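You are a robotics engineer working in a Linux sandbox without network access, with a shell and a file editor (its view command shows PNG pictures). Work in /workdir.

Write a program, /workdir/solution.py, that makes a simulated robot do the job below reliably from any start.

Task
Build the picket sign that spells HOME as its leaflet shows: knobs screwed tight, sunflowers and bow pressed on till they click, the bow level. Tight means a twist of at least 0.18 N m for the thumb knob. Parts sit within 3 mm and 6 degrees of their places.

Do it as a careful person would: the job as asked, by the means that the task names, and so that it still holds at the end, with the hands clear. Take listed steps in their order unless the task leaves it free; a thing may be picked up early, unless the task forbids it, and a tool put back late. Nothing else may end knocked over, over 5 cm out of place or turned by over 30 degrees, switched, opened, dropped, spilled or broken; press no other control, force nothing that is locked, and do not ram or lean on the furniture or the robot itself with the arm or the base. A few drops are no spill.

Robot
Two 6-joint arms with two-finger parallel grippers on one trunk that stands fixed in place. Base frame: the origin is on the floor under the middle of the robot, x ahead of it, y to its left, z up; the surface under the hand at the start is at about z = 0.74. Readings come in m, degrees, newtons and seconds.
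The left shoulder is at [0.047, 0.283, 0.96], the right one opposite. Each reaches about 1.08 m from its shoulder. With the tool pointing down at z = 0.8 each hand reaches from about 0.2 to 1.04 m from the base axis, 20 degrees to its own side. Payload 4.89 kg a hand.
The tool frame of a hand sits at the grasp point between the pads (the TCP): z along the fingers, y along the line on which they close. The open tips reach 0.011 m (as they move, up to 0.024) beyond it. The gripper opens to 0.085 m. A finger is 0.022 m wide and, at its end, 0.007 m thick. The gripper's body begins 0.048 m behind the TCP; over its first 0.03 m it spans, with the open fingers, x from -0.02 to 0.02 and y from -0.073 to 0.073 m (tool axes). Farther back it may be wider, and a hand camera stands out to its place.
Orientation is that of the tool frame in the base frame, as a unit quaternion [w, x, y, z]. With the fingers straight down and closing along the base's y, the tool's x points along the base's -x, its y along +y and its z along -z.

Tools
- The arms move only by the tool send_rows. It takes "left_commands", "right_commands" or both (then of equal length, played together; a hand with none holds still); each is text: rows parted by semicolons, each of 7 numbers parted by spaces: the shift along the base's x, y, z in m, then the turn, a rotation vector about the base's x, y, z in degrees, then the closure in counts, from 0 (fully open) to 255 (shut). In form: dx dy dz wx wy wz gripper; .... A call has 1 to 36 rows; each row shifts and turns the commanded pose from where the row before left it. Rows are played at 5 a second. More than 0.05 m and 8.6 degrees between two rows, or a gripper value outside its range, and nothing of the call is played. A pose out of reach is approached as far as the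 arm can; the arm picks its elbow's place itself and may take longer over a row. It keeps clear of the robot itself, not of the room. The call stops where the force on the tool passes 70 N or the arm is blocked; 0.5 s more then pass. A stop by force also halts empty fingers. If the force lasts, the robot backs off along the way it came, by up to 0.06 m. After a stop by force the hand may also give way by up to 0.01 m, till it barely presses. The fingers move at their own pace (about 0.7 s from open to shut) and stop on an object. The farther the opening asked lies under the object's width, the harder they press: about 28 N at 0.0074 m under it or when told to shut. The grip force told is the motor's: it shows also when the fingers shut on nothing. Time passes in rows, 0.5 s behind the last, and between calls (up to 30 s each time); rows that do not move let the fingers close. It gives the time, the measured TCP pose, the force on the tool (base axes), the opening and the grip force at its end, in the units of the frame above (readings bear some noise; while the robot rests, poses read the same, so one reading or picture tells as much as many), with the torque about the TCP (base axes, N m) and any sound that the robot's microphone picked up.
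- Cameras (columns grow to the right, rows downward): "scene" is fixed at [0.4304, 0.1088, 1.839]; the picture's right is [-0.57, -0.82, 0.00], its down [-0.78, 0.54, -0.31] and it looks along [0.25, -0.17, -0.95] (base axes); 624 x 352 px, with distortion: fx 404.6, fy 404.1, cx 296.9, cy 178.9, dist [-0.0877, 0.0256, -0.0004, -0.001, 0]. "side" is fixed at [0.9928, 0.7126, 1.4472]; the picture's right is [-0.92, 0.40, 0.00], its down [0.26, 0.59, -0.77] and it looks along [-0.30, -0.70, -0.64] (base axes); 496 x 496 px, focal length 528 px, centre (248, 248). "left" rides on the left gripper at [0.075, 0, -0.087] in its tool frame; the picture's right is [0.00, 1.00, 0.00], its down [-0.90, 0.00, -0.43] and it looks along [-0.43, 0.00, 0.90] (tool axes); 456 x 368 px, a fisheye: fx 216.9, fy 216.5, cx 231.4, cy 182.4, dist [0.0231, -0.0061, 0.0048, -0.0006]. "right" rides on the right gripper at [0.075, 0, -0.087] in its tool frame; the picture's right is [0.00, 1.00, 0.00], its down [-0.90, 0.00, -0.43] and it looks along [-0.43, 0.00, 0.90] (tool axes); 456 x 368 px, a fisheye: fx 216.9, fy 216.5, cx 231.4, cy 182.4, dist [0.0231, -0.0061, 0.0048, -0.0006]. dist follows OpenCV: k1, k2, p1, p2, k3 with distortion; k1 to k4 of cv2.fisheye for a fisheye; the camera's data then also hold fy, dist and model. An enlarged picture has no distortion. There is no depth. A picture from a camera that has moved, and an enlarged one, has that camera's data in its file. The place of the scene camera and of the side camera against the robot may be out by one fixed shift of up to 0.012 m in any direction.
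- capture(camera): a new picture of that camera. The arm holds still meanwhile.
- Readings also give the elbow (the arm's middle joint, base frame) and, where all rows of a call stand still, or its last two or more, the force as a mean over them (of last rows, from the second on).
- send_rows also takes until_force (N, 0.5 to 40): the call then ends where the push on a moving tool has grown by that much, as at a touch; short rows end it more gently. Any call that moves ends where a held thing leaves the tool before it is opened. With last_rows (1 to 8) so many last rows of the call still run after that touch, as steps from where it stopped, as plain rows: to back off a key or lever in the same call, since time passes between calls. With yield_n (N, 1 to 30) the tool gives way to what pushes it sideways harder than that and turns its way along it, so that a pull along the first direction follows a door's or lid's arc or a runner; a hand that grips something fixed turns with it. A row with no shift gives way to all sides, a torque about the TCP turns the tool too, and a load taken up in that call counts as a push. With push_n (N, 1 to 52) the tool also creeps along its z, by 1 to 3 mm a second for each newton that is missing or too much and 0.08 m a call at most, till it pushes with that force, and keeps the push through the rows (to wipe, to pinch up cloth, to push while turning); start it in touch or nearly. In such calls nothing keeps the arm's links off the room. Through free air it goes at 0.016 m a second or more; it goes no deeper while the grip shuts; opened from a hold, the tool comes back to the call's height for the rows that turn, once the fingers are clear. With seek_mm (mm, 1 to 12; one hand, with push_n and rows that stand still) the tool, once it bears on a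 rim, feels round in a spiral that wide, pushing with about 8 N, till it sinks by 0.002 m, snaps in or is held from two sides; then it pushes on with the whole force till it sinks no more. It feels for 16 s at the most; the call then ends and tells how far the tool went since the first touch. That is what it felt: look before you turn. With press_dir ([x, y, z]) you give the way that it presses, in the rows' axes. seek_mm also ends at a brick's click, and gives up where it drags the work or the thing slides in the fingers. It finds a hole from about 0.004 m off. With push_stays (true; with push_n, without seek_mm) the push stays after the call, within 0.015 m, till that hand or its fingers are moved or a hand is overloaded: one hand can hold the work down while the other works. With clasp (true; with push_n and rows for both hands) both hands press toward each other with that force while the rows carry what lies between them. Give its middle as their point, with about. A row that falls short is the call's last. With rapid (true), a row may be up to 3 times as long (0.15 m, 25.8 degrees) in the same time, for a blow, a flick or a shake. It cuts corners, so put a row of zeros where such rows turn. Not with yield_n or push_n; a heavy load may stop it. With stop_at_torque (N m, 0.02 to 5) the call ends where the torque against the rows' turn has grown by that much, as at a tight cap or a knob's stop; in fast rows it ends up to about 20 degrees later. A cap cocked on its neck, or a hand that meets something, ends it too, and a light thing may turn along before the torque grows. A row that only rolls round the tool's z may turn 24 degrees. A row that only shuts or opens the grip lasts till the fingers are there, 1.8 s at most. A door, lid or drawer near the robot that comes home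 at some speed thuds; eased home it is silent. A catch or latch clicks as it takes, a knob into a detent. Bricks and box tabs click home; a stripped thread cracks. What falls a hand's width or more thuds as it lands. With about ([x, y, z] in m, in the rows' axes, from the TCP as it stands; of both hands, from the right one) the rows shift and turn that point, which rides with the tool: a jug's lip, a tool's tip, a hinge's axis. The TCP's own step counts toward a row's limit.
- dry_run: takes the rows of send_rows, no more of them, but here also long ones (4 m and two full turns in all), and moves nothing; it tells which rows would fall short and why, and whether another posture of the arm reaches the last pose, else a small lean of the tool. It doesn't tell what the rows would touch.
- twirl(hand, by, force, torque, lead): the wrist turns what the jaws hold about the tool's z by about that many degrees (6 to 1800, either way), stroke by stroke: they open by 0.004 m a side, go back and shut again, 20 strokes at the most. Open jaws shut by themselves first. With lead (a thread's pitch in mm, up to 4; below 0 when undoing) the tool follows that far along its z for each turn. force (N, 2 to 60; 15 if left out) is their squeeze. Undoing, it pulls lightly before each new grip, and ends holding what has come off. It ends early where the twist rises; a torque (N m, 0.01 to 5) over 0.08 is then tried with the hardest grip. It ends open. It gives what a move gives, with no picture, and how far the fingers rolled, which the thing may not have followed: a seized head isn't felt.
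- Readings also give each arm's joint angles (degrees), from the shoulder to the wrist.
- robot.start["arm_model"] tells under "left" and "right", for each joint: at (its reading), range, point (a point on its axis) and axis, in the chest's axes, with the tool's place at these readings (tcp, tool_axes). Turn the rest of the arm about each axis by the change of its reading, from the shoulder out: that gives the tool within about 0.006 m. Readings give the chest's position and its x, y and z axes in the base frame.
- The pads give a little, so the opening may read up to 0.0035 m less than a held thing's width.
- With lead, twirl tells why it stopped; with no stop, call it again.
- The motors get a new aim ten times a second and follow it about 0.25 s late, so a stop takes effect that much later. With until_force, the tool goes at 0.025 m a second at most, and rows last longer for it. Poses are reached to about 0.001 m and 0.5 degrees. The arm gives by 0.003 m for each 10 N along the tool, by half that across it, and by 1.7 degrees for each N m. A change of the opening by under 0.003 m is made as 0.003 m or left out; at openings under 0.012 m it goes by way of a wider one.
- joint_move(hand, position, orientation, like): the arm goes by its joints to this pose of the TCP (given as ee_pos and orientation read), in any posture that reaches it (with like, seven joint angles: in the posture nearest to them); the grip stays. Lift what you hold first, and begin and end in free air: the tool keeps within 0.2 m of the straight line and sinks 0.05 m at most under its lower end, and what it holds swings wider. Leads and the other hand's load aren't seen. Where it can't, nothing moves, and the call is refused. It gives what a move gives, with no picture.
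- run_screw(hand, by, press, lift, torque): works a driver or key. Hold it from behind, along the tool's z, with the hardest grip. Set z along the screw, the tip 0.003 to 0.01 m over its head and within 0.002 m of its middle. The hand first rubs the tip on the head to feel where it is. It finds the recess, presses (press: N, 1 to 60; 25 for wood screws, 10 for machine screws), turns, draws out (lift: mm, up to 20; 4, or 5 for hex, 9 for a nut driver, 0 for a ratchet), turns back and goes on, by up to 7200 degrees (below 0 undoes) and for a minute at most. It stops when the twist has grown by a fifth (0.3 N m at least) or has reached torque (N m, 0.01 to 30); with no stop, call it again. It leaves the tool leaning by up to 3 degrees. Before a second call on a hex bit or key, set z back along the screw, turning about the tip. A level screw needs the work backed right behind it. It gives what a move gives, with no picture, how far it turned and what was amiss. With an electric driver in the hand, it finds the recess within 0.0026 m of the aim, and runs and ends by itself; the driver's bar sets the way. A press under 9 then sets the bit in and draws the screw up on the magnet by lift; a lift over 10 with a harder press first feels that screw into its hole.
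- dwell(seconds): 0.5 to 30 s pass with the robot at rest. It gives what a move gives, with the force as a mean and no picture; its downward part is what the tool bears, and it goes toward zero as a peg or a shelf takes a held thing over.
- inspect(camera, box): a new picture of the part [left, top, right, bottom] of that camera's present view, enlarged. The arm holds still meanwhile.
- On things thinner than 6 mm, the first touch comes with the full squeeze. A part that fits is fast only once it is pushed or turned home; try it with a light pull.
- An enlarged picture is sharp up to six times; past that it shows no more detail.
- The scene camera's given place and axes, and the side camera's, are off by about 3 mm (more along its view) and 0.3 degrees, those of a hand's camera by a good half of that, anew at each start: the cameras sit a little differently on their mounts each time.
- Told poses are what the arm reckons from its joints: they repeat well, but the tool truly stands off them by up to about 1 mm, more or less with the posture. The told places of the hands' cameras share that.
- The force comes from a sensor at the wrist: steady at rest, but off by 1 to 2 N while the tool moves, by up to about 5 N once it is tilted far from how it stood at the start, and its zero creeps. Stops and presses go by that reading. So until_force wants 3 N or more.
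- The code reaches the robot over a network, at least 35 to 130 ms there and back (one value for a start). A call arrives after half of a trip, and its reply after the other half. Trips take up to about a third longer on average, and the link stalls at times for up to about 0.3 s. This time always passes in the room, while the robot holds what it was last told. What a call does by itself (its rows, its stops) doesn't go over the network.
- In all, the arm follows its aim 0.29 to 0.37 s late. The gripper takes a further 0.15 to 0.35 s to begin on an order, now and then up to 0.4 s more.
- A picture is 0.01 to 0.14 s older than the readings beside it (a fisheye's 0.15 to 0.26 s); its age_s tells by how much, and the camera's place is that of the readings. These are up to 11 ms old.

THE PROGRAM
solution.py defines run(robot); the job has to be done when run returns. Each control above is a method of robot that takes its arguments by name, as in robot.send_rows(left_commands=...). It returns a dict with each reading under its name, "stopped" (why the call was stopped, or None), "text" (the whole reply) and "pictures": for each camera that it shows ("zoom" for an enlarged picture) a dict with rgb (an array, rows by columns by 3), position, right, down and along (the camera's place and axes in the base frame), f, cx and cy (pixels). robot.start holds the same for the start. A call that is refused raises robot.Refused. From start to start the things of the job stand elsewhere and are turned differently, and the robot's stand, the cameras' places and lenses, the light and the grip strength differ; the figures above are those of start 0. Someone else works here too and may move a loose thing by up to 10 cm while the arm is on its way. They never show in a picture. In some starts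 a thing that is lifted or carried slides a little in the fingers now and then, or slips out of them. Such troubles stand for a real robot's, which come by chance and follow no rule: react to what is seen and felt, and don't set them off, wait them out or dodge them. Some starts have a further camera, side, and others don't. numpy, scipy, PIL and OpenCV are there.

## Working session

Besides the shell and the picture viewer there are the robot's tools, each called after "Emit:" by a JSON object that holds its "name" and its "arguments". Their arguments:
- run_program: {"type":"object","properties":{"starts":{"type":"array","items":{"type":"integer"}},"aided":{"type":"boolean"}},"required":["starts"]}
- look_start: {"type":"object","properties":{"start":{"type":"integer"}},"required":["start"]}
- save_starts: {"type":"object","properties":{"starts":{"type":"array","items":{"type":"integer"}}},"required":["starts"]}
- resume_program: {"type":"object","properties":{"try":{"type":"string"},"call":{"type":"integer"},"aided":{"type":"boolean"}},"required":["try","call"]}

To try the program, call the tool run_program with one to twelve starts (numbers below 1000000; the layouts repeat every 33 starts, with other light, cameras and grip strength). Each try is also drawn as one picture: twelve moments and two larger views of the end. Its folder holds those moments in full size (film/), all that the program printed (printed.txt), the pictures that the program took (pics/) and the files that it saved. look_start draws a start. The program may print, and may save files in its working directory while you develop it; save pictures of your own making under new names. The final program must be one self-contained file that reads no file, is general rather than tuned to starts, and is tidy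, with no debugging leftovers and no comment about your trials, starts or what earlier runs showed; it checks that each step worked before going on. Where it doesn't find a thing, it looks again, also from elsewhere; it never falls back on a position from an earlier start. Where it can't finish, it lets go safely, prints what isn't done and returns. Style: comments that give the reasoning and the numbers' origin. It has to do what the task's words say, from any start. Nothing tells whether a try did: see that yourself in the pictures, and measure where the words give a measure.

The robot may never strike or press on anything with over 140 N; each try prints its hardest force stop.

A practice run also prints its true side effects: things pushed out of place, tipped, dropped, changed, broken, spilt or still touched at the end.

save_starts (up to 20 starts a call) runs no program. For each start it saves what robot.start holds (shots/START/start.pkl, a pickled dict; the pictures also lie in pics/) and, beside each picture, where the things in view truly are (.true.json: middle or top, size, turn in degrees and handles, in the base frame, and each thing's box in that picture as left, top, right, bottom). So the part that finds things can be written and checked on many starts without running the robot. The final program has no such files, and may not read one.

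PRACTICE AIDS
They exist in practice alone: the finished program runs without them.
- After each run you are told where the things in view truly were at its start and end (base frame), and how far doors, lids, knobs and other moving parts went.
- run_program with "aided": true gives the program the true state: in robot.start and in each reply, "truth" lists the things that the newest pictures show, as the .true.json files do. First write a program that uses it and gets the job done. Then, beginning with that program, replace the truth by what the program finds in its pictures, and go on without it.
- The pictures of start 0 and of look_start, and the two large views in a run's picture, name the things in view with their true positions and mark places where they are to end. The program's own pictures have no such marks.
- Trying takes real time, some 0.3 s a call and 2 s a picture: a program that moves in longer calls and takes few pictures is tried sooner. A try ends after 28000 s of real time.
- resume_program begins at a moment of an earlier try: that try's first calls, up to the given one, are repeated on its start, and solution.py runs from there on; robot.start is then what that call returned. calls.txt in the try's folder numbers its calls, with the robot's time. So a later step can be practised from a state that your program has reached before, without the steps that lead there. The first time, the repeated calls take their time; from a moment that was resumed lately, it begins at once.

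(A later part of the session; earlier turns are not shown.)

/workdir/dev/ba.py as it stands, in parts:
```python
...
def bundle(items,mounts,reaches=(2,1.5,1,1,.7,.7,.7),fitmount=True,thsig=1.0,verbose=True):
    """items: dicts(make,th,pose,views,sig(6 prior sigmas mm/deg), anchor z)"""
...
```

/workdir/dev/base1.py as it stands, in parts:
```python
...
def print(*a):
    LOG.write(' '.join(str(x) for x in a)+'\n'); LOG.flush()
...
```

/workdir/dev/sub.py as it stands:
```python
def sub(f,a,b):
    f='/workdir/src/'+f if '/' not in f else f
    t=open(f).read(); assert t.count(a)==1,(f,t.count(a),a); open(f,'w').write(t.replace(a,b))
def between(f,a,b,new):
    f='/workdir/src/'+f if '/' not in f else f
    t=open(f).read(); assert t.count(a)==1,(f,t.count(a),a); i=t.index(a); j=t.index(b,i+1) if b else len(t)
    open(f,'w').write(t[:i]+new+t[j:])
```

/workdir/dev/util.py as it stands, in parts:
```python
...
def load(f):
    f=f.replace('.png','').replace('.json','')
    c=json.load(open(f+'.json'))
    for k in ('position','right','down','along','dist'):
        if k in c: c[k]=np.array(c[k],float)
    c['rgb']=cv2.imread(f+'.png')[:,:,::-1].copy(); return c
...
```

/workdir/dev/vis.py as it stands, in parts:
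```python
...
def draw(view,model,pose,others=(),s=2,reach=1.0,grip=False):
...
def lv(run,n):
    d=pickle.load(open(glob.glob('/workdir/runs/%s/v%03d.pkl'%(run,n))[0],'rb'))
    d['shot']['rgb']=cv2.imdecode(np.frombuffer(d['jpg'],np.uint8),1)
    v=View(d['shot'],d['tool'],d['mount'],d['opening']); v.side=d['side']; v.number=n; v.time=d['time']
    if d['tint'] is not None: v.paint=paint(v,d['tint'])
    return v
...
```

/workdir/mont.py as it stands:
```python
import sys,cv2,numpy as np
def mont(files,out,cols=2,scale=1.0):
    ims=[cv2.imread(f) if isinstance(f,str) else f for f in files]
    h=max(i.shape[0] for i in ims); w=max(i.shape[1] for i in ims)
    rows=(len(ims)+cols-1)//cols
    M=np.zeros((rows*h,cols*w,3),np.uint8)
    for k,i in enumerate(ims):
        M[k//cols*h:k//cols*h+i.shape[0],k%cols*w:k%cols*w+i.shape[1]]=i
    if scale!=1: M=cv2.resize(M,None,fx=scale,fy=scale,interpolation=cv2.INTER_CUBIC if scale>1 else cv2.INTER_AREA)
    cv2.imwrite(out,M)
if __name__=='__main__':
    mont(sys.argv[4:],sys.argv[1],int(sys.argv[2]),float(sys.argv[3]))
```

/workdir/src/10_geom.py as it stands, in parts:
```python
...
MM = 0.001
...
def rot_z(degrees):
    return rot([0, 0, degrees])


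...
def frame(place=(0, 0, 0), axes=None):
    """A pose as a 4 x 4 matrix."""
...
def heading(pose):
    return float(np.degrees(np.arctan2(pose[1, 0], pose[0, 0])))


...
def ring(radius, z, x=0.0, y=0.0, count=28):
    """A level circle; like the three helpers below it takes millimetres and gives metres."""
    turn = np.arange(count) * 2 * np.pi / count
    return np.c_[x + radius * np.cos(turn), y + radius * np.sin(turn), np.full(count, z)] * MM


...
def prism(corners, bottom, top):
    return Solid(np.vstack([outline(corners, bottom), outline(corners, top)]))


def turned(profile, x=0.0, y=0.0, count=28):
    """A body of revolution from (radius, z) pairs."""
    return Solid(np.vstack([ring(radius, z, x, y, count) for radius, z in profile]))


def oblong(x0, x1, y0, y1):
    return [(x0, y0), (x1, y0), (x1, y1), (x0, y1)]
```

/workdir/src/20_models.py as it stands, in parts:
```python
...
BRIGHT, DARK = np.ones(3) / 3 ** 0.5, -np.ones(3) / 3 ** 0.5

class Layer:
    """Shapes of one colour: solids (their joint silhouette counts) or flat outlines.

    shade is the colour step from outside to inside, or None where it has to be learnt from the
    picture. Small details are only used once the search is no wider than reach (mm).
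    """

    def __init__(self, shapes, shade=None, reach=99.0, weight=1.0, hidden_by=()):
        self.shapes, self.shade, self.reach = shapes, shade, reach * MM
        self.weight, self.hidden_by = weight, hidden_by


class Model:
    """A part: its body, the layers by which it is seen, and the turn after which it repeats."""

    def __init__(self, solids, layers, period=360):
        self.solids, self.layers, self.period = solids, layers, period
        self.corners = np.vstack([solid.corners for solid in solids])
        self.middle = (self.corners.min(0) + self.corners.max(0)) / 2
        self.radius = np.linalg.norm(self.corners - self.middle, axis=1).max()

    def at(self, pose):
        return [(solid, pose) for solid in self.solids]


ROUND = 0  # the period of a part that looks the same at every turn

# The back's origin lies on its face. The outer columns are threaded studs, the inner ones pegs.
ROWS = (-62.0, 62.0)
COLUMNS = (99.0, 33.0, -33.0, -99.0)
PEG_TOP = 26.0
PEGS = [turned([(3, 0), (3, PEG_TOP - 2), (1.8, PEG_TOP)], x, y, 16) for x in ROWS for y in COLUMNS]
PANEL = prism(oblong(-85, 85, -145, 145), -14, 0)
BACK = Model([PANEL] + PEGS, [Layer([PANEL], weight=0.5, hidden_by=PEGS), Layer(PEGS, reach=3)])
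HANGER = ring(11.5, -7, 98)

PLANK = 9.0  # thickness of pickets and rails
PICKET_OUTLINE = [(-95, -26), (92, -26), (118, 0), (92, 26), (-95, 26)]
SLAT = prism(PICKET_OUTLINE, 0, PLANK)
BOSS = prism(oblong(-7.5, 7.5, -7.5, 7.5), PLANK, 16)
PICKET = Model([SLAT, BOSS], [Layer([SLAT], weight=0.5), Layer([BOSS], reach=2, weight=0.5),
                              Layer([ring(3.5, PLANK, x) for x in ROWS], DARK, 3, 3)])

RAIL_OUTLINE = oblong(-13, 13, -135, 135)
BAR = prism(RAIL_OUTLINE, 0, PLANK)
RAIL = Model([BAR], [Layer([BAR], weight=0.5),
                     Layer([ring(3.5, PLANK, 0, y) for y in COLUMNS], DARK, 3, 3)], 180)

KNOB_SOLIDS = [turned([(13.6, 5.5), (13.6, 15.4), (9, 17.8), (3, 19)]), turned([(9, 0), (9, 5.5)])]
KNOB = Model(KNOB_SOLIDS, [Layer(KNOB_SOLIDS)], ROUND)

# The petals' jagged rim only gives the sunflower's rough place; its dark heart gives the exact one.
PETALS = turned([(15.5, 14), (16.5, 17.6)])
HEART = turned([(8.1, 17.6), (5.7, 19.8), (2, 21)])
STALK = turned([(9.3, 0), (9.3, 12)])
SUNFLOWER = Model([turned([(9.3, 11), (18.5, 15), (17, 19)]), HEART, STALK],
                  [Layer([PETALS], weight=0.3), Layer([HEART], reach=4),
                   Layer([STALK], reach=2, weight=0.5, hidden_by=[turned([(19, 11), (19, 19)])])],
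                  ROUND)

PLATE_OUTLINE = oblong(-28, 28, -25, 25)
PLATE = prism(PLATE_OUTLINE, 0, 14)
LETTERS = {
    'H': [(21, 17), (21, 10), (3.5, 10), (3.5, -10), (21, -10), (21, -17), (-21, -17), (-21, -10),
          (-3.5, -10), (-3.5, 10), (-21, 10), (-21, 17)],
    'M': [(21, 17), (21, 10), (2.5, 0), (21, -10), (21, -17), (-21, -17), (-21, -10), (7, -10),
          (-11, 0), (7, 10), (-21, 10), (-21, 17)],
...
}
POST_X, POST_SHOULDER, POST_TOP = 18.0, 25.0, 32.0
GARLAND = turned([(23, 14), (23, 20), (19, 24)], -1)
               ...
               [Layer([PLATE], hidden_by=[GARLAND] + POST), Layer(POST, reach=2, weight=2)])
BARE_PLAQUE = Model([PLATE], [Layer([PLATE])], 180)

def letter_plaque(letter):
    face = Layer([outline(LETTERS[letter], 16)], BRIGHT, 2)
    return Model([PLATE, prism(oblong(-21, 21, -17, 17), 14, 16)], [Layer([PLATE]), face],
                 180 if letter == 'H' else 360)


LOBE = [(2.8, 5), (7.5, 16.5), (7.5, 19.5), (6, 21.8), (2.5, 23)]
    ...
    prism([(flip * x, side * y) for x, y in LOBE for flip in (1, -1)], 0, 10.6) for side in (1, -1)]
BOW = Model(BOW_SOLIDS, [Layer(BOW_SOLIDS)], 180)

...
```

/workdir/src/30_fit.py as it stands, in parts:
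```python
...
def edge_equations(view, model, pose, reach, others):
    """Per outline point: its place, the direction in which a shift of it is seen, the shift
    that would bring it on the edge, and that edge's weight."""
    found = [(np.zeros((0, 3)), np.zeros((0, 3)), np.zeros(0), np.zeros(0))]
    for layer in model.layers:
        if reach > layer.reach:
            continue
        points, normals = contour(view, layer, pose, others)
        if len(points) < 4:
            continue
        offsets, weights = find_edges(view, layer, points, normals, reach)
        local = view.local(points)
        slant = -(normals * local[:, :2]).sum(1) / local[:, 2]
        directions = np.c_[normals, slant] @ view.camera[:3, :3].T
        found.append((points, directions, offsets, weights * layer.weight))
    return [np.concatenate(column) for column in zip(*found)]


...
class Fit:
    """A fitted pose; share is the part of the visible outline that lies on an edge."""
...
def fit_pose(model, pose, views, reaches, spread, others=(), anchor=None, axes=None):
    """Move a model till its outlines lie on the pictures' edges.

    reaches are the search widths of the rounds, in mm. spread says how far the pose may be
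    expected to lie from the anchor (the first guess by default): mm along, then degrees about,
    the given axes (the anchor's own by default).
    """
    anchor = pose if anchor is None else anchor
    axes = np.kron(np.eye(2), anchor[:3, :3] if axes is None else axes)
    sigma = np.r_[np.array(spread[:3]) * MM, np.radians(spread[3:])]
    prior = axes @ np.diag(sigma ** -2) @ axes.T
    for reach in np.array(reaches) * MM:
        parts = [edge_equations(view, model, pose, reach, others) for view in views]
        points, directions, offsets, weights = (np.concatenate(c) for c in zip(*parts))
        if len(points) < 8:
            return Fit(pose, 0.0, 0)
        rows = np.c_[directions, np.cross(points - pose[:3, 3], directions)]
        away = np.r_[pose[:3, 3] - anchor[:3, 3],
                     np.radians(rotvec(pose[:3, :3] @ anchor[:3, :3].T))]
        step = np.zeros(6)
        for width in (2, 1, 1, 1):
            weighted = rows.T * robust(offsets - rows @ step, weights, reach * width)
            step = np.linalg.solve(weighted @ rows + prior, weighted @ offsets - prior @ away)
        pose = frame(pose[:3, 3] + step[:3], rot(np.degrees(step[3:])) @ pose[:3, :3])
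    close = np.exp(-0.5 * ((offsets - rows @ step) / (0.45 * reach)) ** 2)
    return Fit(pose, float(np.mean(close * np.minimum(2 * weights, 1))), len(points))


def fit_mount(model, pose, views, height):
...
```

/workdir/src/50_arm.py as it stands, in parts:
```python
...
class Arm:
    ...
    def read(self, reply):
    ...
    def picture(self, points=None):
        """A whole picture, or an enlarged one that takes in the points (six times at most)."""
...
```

View /workdir/m.png

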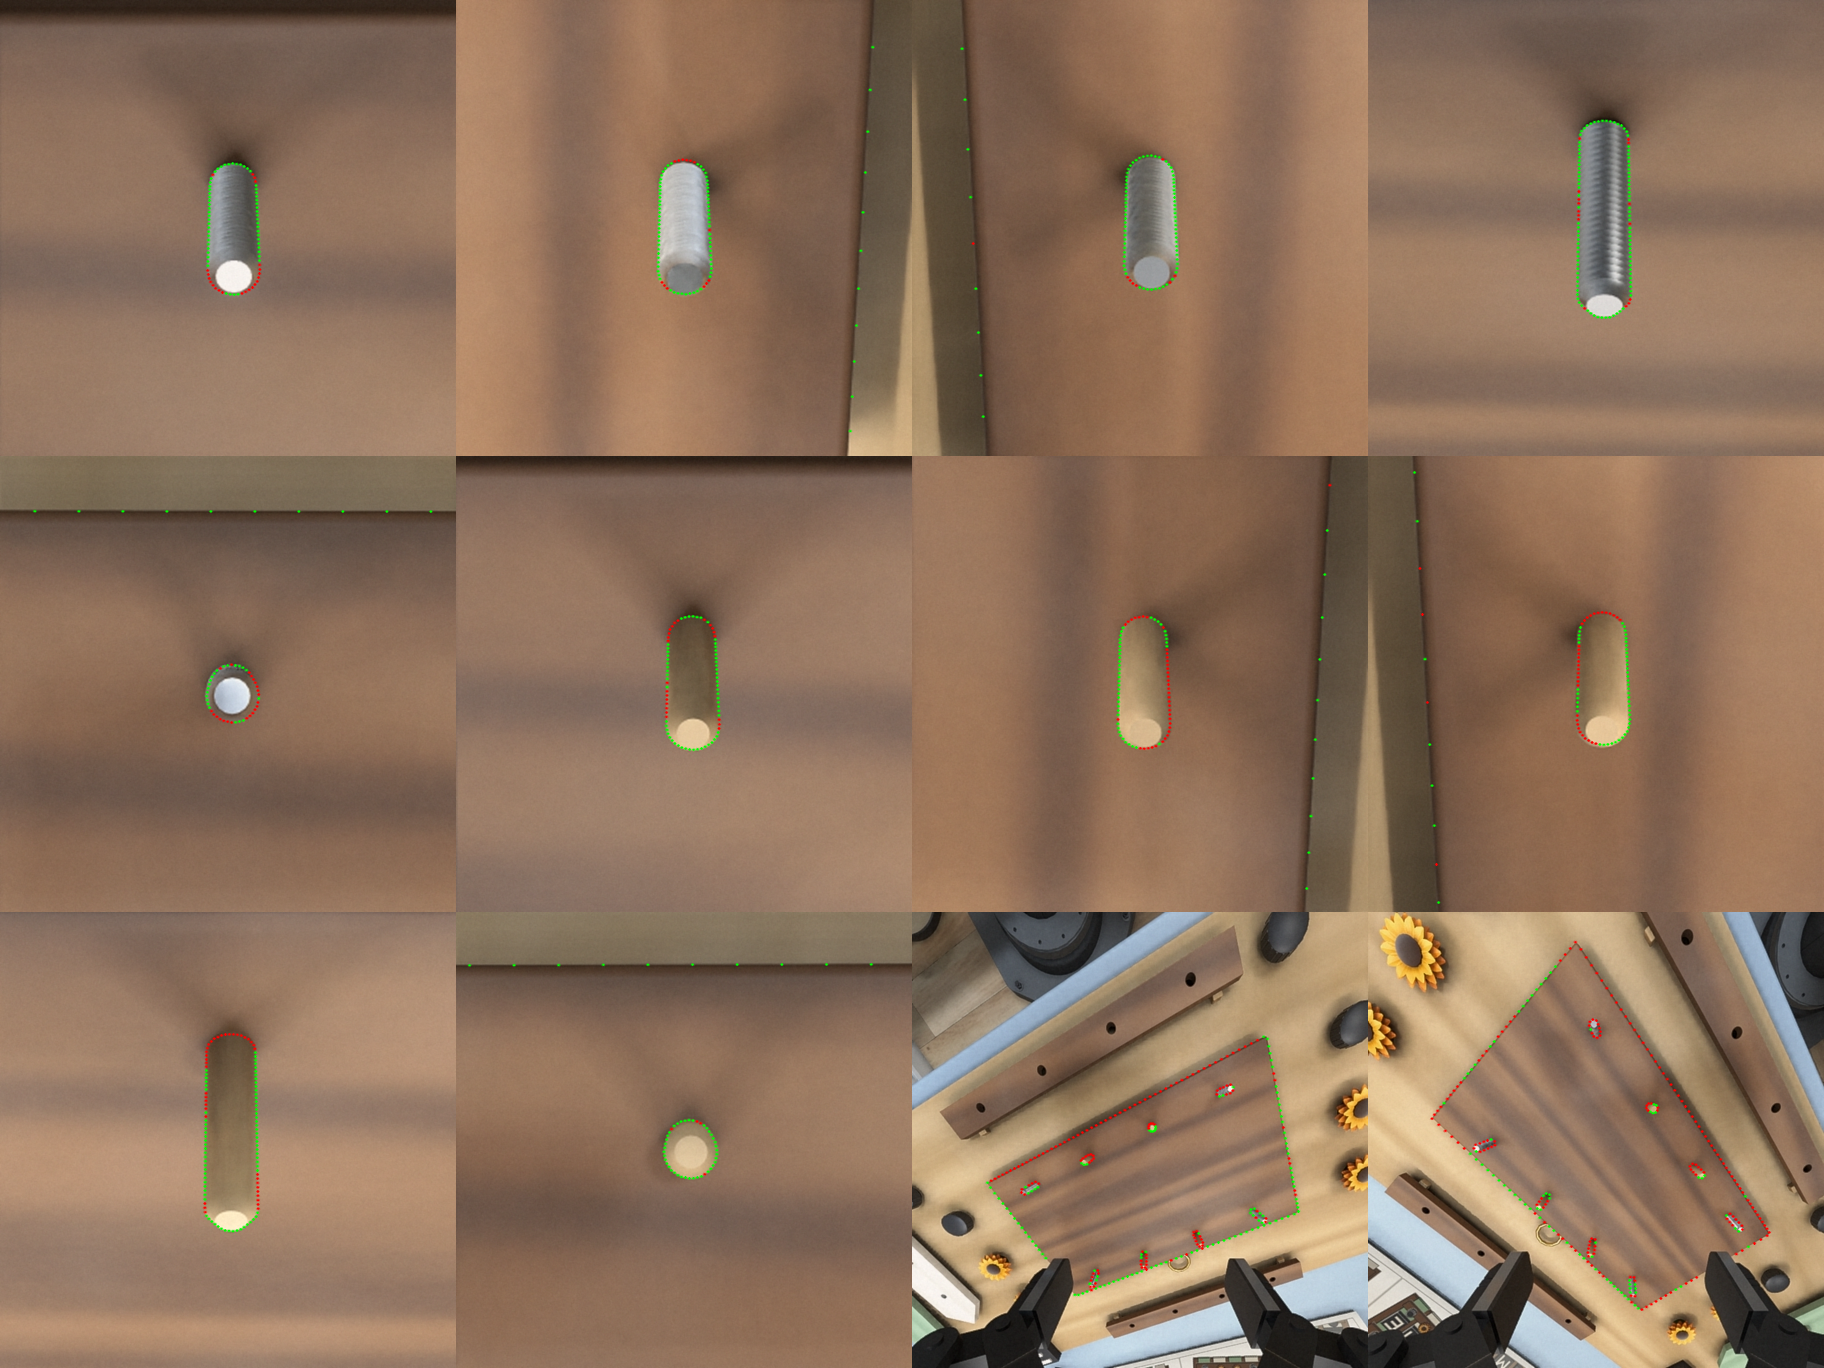

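```bash
cd /workdir && cat > dev/t10.py <<'EOF'
exec(open('/workdir/dev/ba.py').read())
RUN='011_start10'
V=lambda ns:[lv(RUN,n) for n in ns]
parts=pickle.load(open('runs/%s/parts.pkl'%RUN,'rb'))
def near(name,x,y): return min((p for n,p in parts if n==name),key=lambda p:np.hypot(p[0,3]-x,p[1,3]-y)).copy()
mounts=pickle.load(open('dev/mounts11.pkl','rb'))
def knob(r,z0,z1,r2,z2,z3,rb):
    s=[turned([(r,z0),(r,z1),(r2,z2),(3,z3)]),turned([(rb,0),(rb,z0)])]
    return Model(s,[Layer(s)],0)
def sun(r0,z0,r1,z1,z2,rs,pr0,pz0,pr1,pz1):
    heart=turned([(r0,z0),(r1,z1),(2,z2)]); st=turned([(rs,0),(rs,12)]); pet=turned([(pr0,pz0),(pr1,pz1)])
    return Model([heart],[Layer([pet],weight=.3),Layer([heart]),Layer([st],weight=.5,hidden_by=[turned([(19,11),(19,19)])])],0)
def wreath(hx,hy,th,px,rs,zs,rp,zp,rt,zt):
    pl=prism(oblong(-hx,hx,-hy,hy),0,th)
    post=[turned([(rs,zs-.8),(rs,zs)],px),turned([(rp,zs),(rp,zp),(rt,zt)],px,count=16)]
    return Model([pl],[Layer([pl],hidden_by=[GARLAND]+post),Layer(post,weight=2)])
def bow(r,zt,x1,y1,x2,y2,x3,y3,x4,y4,z0,z1):
    lobe=[(2.8,5),(x1,y1),(x2,y2),(x3,y3),(x4,y4)]
    s=[turned([(r,0),(r,zt)])]+[prism([(f*x,side*y) for x,y in lobe for f in (1,-1)],z0,z1) for side in (1,-1)]
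    return Model(s,[Layer(s)],180)
def rail(hx,hy,th,r):
    bar=prism(oblong(-hx,hx,-hy,hy),0,th)
    return Model([bar],[Layer([bar],weight=.5),Layer([ring(r,th,0,y) for y in COLUMNS],DARK,3,3)],180)
G=dict(knob=dict(name='knob',make=knob,th=[13.6,5.5,15.4,9,17.8,19,9]),
 sun=dict(name='sun',make=sun,th=[8.1,17.6,5.7,19.8,21,9.3,15.5,14,16.5,17.6]),
 wreath=dict(name='wreath',make=wreath,th=[28,25,14,18,6,25,2.9,30.5,1.9,32]),
 bow=dict(name='bow',make=bow,th=[5.7,11.8,7.5,16.5,7.5,19.5,6,21.8,2.5,23,0,10.6]),
 rail=dict(name='rail',make=rail,th=[13,135,9,3.5]))
items=[dict(g=G['knob'],pose=near('knob',.625,.195),views=V(range(52,59))),
 dict(g=G['sun'],pose=near('sunflower',.69,.195),views=V(range(44,51))),
 dict(g=G['wreath'],pose=near('wreath',0,0),views=V(range(22,29))),
 dict(g=G['bow'],pose=near('bow',0,0),views=V(range(30,37))),
 dict(g=G['rail'],pose=near('rail',.55,0),views=V(range(59,62)))]
for it,z in zip(items,(.749,.749,.749,.740,.757)): it['pose']=frame(np.r_[it['pose'][:2,3],z],rot_z(heading(it['pose']))); it['sig']=[5,5,.02,.02,.02,2]
bundle(items,mounts,fitmount=False)
mont([draw(v,it['g']['make'](*it['g']['th']),it['pose'],s=1,reach=.7) for it in items[:4] for v in (it['views'][2],it['views'][3],it['views'][5],it['views'][6])],'m.png',4,.85)
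EOF
time python3 dev/t10.py
```

```text
left [ 76.2827  -0.8039 -86.4664] [-19.8978 -20.0329  88.4125]
right [ 73.6877  -2.2769 -85.2623] [-20.2393 -20.0619  88.5281]
knob [625.07 195.1  749.  ] tilt 0.00 head 1.74
sun [690.01 195.06 749.  ] tilt 0.00 head 0.56
wreath [801.99 368.98 749.  ] tilt 0.00 head -171.01
bow [919.92 312.24 740.  ] tilt 0.00 head 31.47
rail [547.41 -14.62 757.  ] tilt 0.00 head 0.00
knob [13.64  5.25 15.91  9.   17.8  19.    9.01] +- [0.05 0.26 0.12 1.   1.   1.   0.45]
sun [ 8.51 16.95  5.87 19.98 21.    9.21 15.29 14.14 17.07 18.  ] +- [0.05 0.13 0.72 0.58 1.   0.36 0.63 0.78 0.14 0.35]
wreath [27.86 24.84 14.14 18.03  5.93 25.68  2.82 30.51  2.22 31.91] +- [0.05 0.05 0.16 0.08 0.04 0.11 0.41 0.89 0.38 0.48]
bow [ 5.68 11.63  7.37 16.67  7.32 19.71  5.87 21.77  3.67 22.9  -0.2  10.31] +- [0.08 0.21 0.16 0.42 0.16 0.34 0.3  0.28 0.41 0.09 0.17 0.11]
rail [ 12.81 134.92   9.15   3.42] +- [0.12 0.25 0.14 0.05]
real	0m3.097s
user	0m3.799s
sys	0m0.277s
```

View /workdir/m.png

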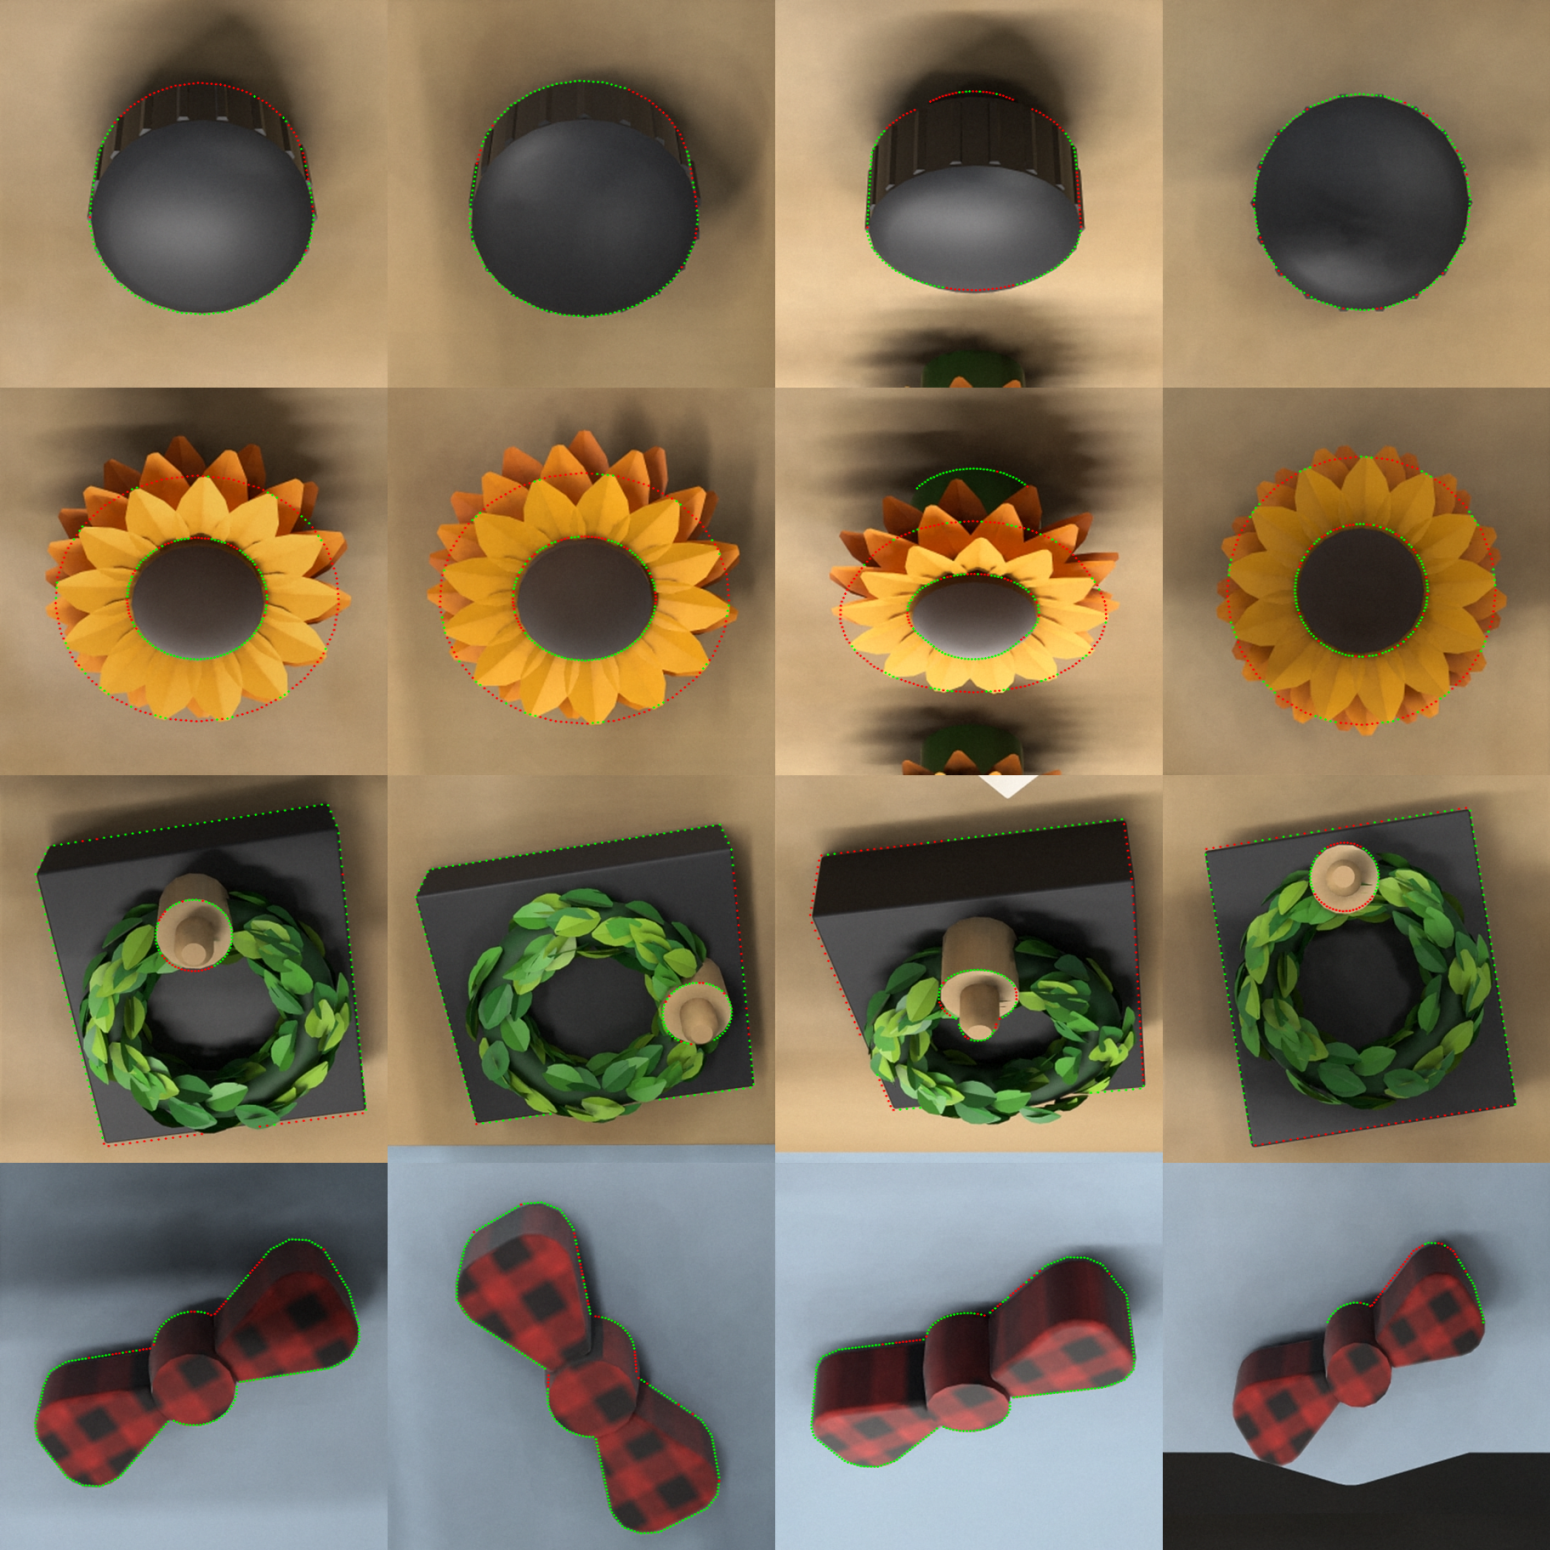

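```bash
cd /workdir && python3 - <<'EOF'
exec(open('dev/sub.py').read())
between('20_models.py','class Layer:','class Model:','''class Layer:
    """Shapes of one colour: solids (their joint silhouette counts) or flat outlines.

    shade is the colour step from outside to inside, or None where it has to be learnt from the
    picture. reach gives the search widths (mm) at which the layer is of use: small details need a
    narrow search, and rough outlines would spoil one.
    """

    def __init__(self, shapes, shade=None, reach=(0, 99), weight=1.0, hidden_by=()):
        self.shapes, self.shade, self.reach = shapes, shade, np.array(reach) * MM
        self.weight, self.hidden_by = weight, hidden_by


''')
between('20_models.py',"# The back's origin",'LETTERS = {','''# The back's origin lies on its face. The outer columns are threaded studs, the inner ones pegs.
ROWS = (-62.0, 62.0)
COLUMNS = (99.0, 33.0, -33.0, -99.0)
PEG_TOP = 26.0
PEGS = [turned([(2.95, 0), (2.95, PEG_TOP - 1.4), (1.9, PEG_TOP)], x, y, 16)
        for x in ROWS for y in COLUMNS]
PEG_ENDS = [ring(1.95, PEG_TOP, x, y, 16) for x in ROWS for y in COLUMNS]
PANEL = prism(oblong(-84.7, 84.7, -144.5, 144.5), -14, 0)
BACK = Model([PANEL] + PEGS, [Layer([PANEL], weight=0.5, hidden_by=PEGS), Layer(PEGS, reach=(0, 3)),
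                              Layer(PEG_ENDS, reach=(0, 0.7))])
HANGER = ring(11.5, -7, 98)

PLANK = 9.0  # thickness of pickets and rails
BOSS_TOP = 16.0
PICKET_OUTLINE = [(-94.8, -25.9), (91.9, -25.9), (117.9, 0), (91.9, 25.9), (-94.8, 25.9)]
SLAT = prism(PICKET_OUTLINE, 0, PLANK)
BOSS = prism(oblong(-7.8, 7.8, -7.8, 7.8), PLANK, BOSS_TOP - 0.6)
PICKET = Model([SLAT, BOSS], [Layer([SLAT], weight=0.5), Layer([BOSS], reach=(0, 2)),
                              Layer([ring(3.4, PLANK, x) for x in ROWS], DARK, (0, 3), 3)])

RAIL_OUTLINE = oblong(-12.9, 12.9, -134.9, 134.9)
BAR = prism(RAIL_OUTLINE, 0, PLANK)
RAIL = Model([BAR], [Layer([BAR], weight=0.5),
                     Layer([ring(3.4, PLANK, 0, y) for y in COLUMNS], DARK, (0, 3), 3)], 180)

KNOB_SOLIDS = [turned([(13.6, 5.3), (13.6, 15.9), (9, 17.3), (3, 18)]), turned([(9, 0), (9, 5.3)])]
KNOB = Model(KNOB_SOLIDS, [Layer(KNOB_SOLIDS)], ROUND)

# The petals' jagged rim only gives the sunflower's rough place; its dark heart gives the exact one.
PETALS = turned([(15.5, 13), (16.5, 17.6)])
HEART = turned([(8.45, 17), (5.9, 19.9), (2, 21)])
STALK = turned([(9.2, 0), (9.2, 12)])
SUNFLOWER = Model([turned([(9.2, 11), (18.5, 15), (17, 19)]), HEART, STALK],
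                  [Layer([PETALS], reach=(2, 99), weight=0.3), Layer([HEART], reach=(0, 4)),
                   Layer([STALK], reach=(0, 2), hidden_by=[turned([(19, 11), (19, 19)])])], ROUND)

PLATE_OUTLINE = oblong(-27.85, 27.85, -24.85, 24.85)
PLATE = prism(PLATE_OUTLINE, 0, 14)
''')
between('20_models.py',"POST_X, POST_SHOULDER",'BARE_PLAQUE =','''POST_X, POST_SHOULDER, POST_TOP = 18.0, 25.7, 32.0
GARLAND = turned([(23, 14), (23, 20), (19, 24)], -1)
POST = [turned([(5.95, POST_SHOULDER - 0.8), (5.95, POST_SHOULDER)], POST_X),
        turned([(2.85, POST_SHOULDER), (2.85, 30.5), (2.1, POST_TOP)], POST_X, count=16)]
WREATH = Model([PLATE, GARLAND] + POST,
               [Layer([PLATE], hidden_by=[GARLAND] + POST), Layer(POST, reach=(0, 2), weight=2)])
''')
sub('20_models.py',"16)], BRIGHT, 2)","16.2)], BRIGHT, (0, 2))")
between('20_models.py',"LOBE =",'BOW = Model','''LOBE = [(2.8, 5), (7.4, 16.7), (7.3, 19.7), (5.9, 21.8), (3.6, 22.9)]
BOW_SOLIDS = [turned([(5.7, 0), (5.7, 11.7)])] + [
    prism([(flip * x, side * y) for x, y in LOBE for flip in (1, -1)], 0, 10.4) for side in (1, -1)]
''')
sub('30_fit.py',"        if reach > layer.reach:\n","        if not layer.reach[0] <= reach <= layer.reach[1]:\n")
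sub('30_fit.py','''        if len(points) < 8:
            return Fit(pose, 0.0, 0)
        rows''','''        if len(points) < 8:  # a close-up may show only the details of a later round
            fit = Fit(pose, 0.0, 0)
            continue
        rows''')
sub('30_fit.py','''    close = np.exp(-0.5 * ((offsets - rows @ step) / (0.45 * reach)) ** 2)
    return Fit(pose, float(np.mean(close * np.minimum(2 * weights, 1))), len(points))
''','''        close = np.exp(-0.5 * ((offsets - rows @ step) / (0.45 * reach)) ** 2)
        fit = Fit(pose, float(np.mean(close * np.minimum(2 * weights, 1))), len(points))
    return fit
''')
EOF
ls pics | head; python3 - <<'EOF'
import glob
print(glob.glob('/workdir/runs/00[2-4]*/pics/*')[:60])
EOF
```

```text
['/workdir/runs/002_start0/pics/007_zoom.json', '/workdir/runs/002_start0/pics/004_zoom.png', '/workdir/runs/002_start0/pics/008_zoom.png', '/workdir/runs/002_start0/pics/000_scene.png', '/workdir/runs/002_start0/pics/003_zoom.json', '/workdir/runs/002_start0/pics/005_zoom.png', '/workdir/runs/002_start0/pics/000_left.json', '/workdir/runs/002_start0/pics/000_left.png', '/workdir/runs/002_start0/pics/010_left.json', '/workdir/runs/002_start0/pics/002_zoom.json', '/workdir/runs/002_start0/pics/000_scene.json', '/workdir/runs/002_start0/pics/007_zoom.png', '/workdir/runs/002_start0/pics/008_zoom.json', '/workdir/runs/002_start0/pics/009_zoom.png', '/workdir/runs/002_start0/pics/000_right.png', '/workdir/runs/002_start0/pics/010_left.png', '/workdir/runs/002_start0/pics/001_zoom.png', '/workdir/runs/002_start0/pics/001_zoom.json', '/workdir/runs/002_start0/pics/006_zoom.json', '/workdir/runs/002_start0/pics/006_zoom.png', '/workdir/runs/002_start0/pics/004_zoom.json', '/workdir/runs/002_start0/pics/000_side.json', '/workdir/runs/002_start0/pics/003_zoom.png',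 '/workdir/runs/002_start0/pics/009_zoom.json', '/workdir/runs/002_start0/pics/002_zoom.png', '/workdir/runs/002_start0/pics/005_zoom.json', '/workdir/runs/002_start0/pics/000_right.json', '/workdir/runs/002_start0/pics/000_side.png', '/workdir/runs/003_start0/pics/021_zoom.png', '/workdir/runs/003_start0/pics/007_zoom.json', '/workdir/runs/003_start0/pics/024_zoom.json', '/workdir/runs/003_start0/pics/012_zoom.json', '/workdir/runs/003_start0/pics/004_zoom.png', '/workdir/runs/003_start0/pics/000_scene.png', '/workdir/runs/003_start0/pics/000_left.json', '/workdir/runs/003_start0/pics/000_left.png', '/workdir/runs/003_start0/pics/000_scene.json', '/workdir/runs/003_start0/pics/012_zoom.png', '/workdir/runs/003_start0/pics/007_zoom.png', '/workdir/runs/003_start0/pics/014_zoom.json', '/workdir/runs/003_start0/pics/009_zoom.png', '/workdir/runs/003_start0/pics/000_right.png', '/workdir/runs/003_start0/pics/014_zoom.png', '/workdir/runs/003_start0/pics/016_zoom.json', '/workdir/runs/003_start0/pics/016_zoom.png', '/workdir/runs/003_start0/pics/027_left.png', '/workdir/runs/003_start0/pics/004_zoom.json', '/workdir/runs/003_start0/pics/021_zoom.json', '/workdir/runs/003_start0/pics/005_left.json', '/workdir/runs/003_start0/pics/019_zoom.json', '/workdir/runs/003_start0/pics/024_zoom.png', '/workdir/runs/003_start0/pics/000_side.json', '/workdir/runs/003_start0/pics/005_left.png', '/workdir/runs/003_start0/pics/027_left.json', '/workdir/runs/003_start0/pics/009_zoom.json', '/workdir/runs/003_start0/pics/019_zoom.png', '/workdir/runs/003_start0/pics/000_right.json', '/workdir/runs/003_start0/pics/000_side.png', '/workdir/runs/004_start0/pics/000_scene.png', '/workdir/runs/004_start0/pics/000_left.json']
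```

```bash
cd /workdir && python3 mont.py m.png 5 0.5 runs/002_start0/pics/00[1-9]_zoom.png
```

```text
(no output)
```

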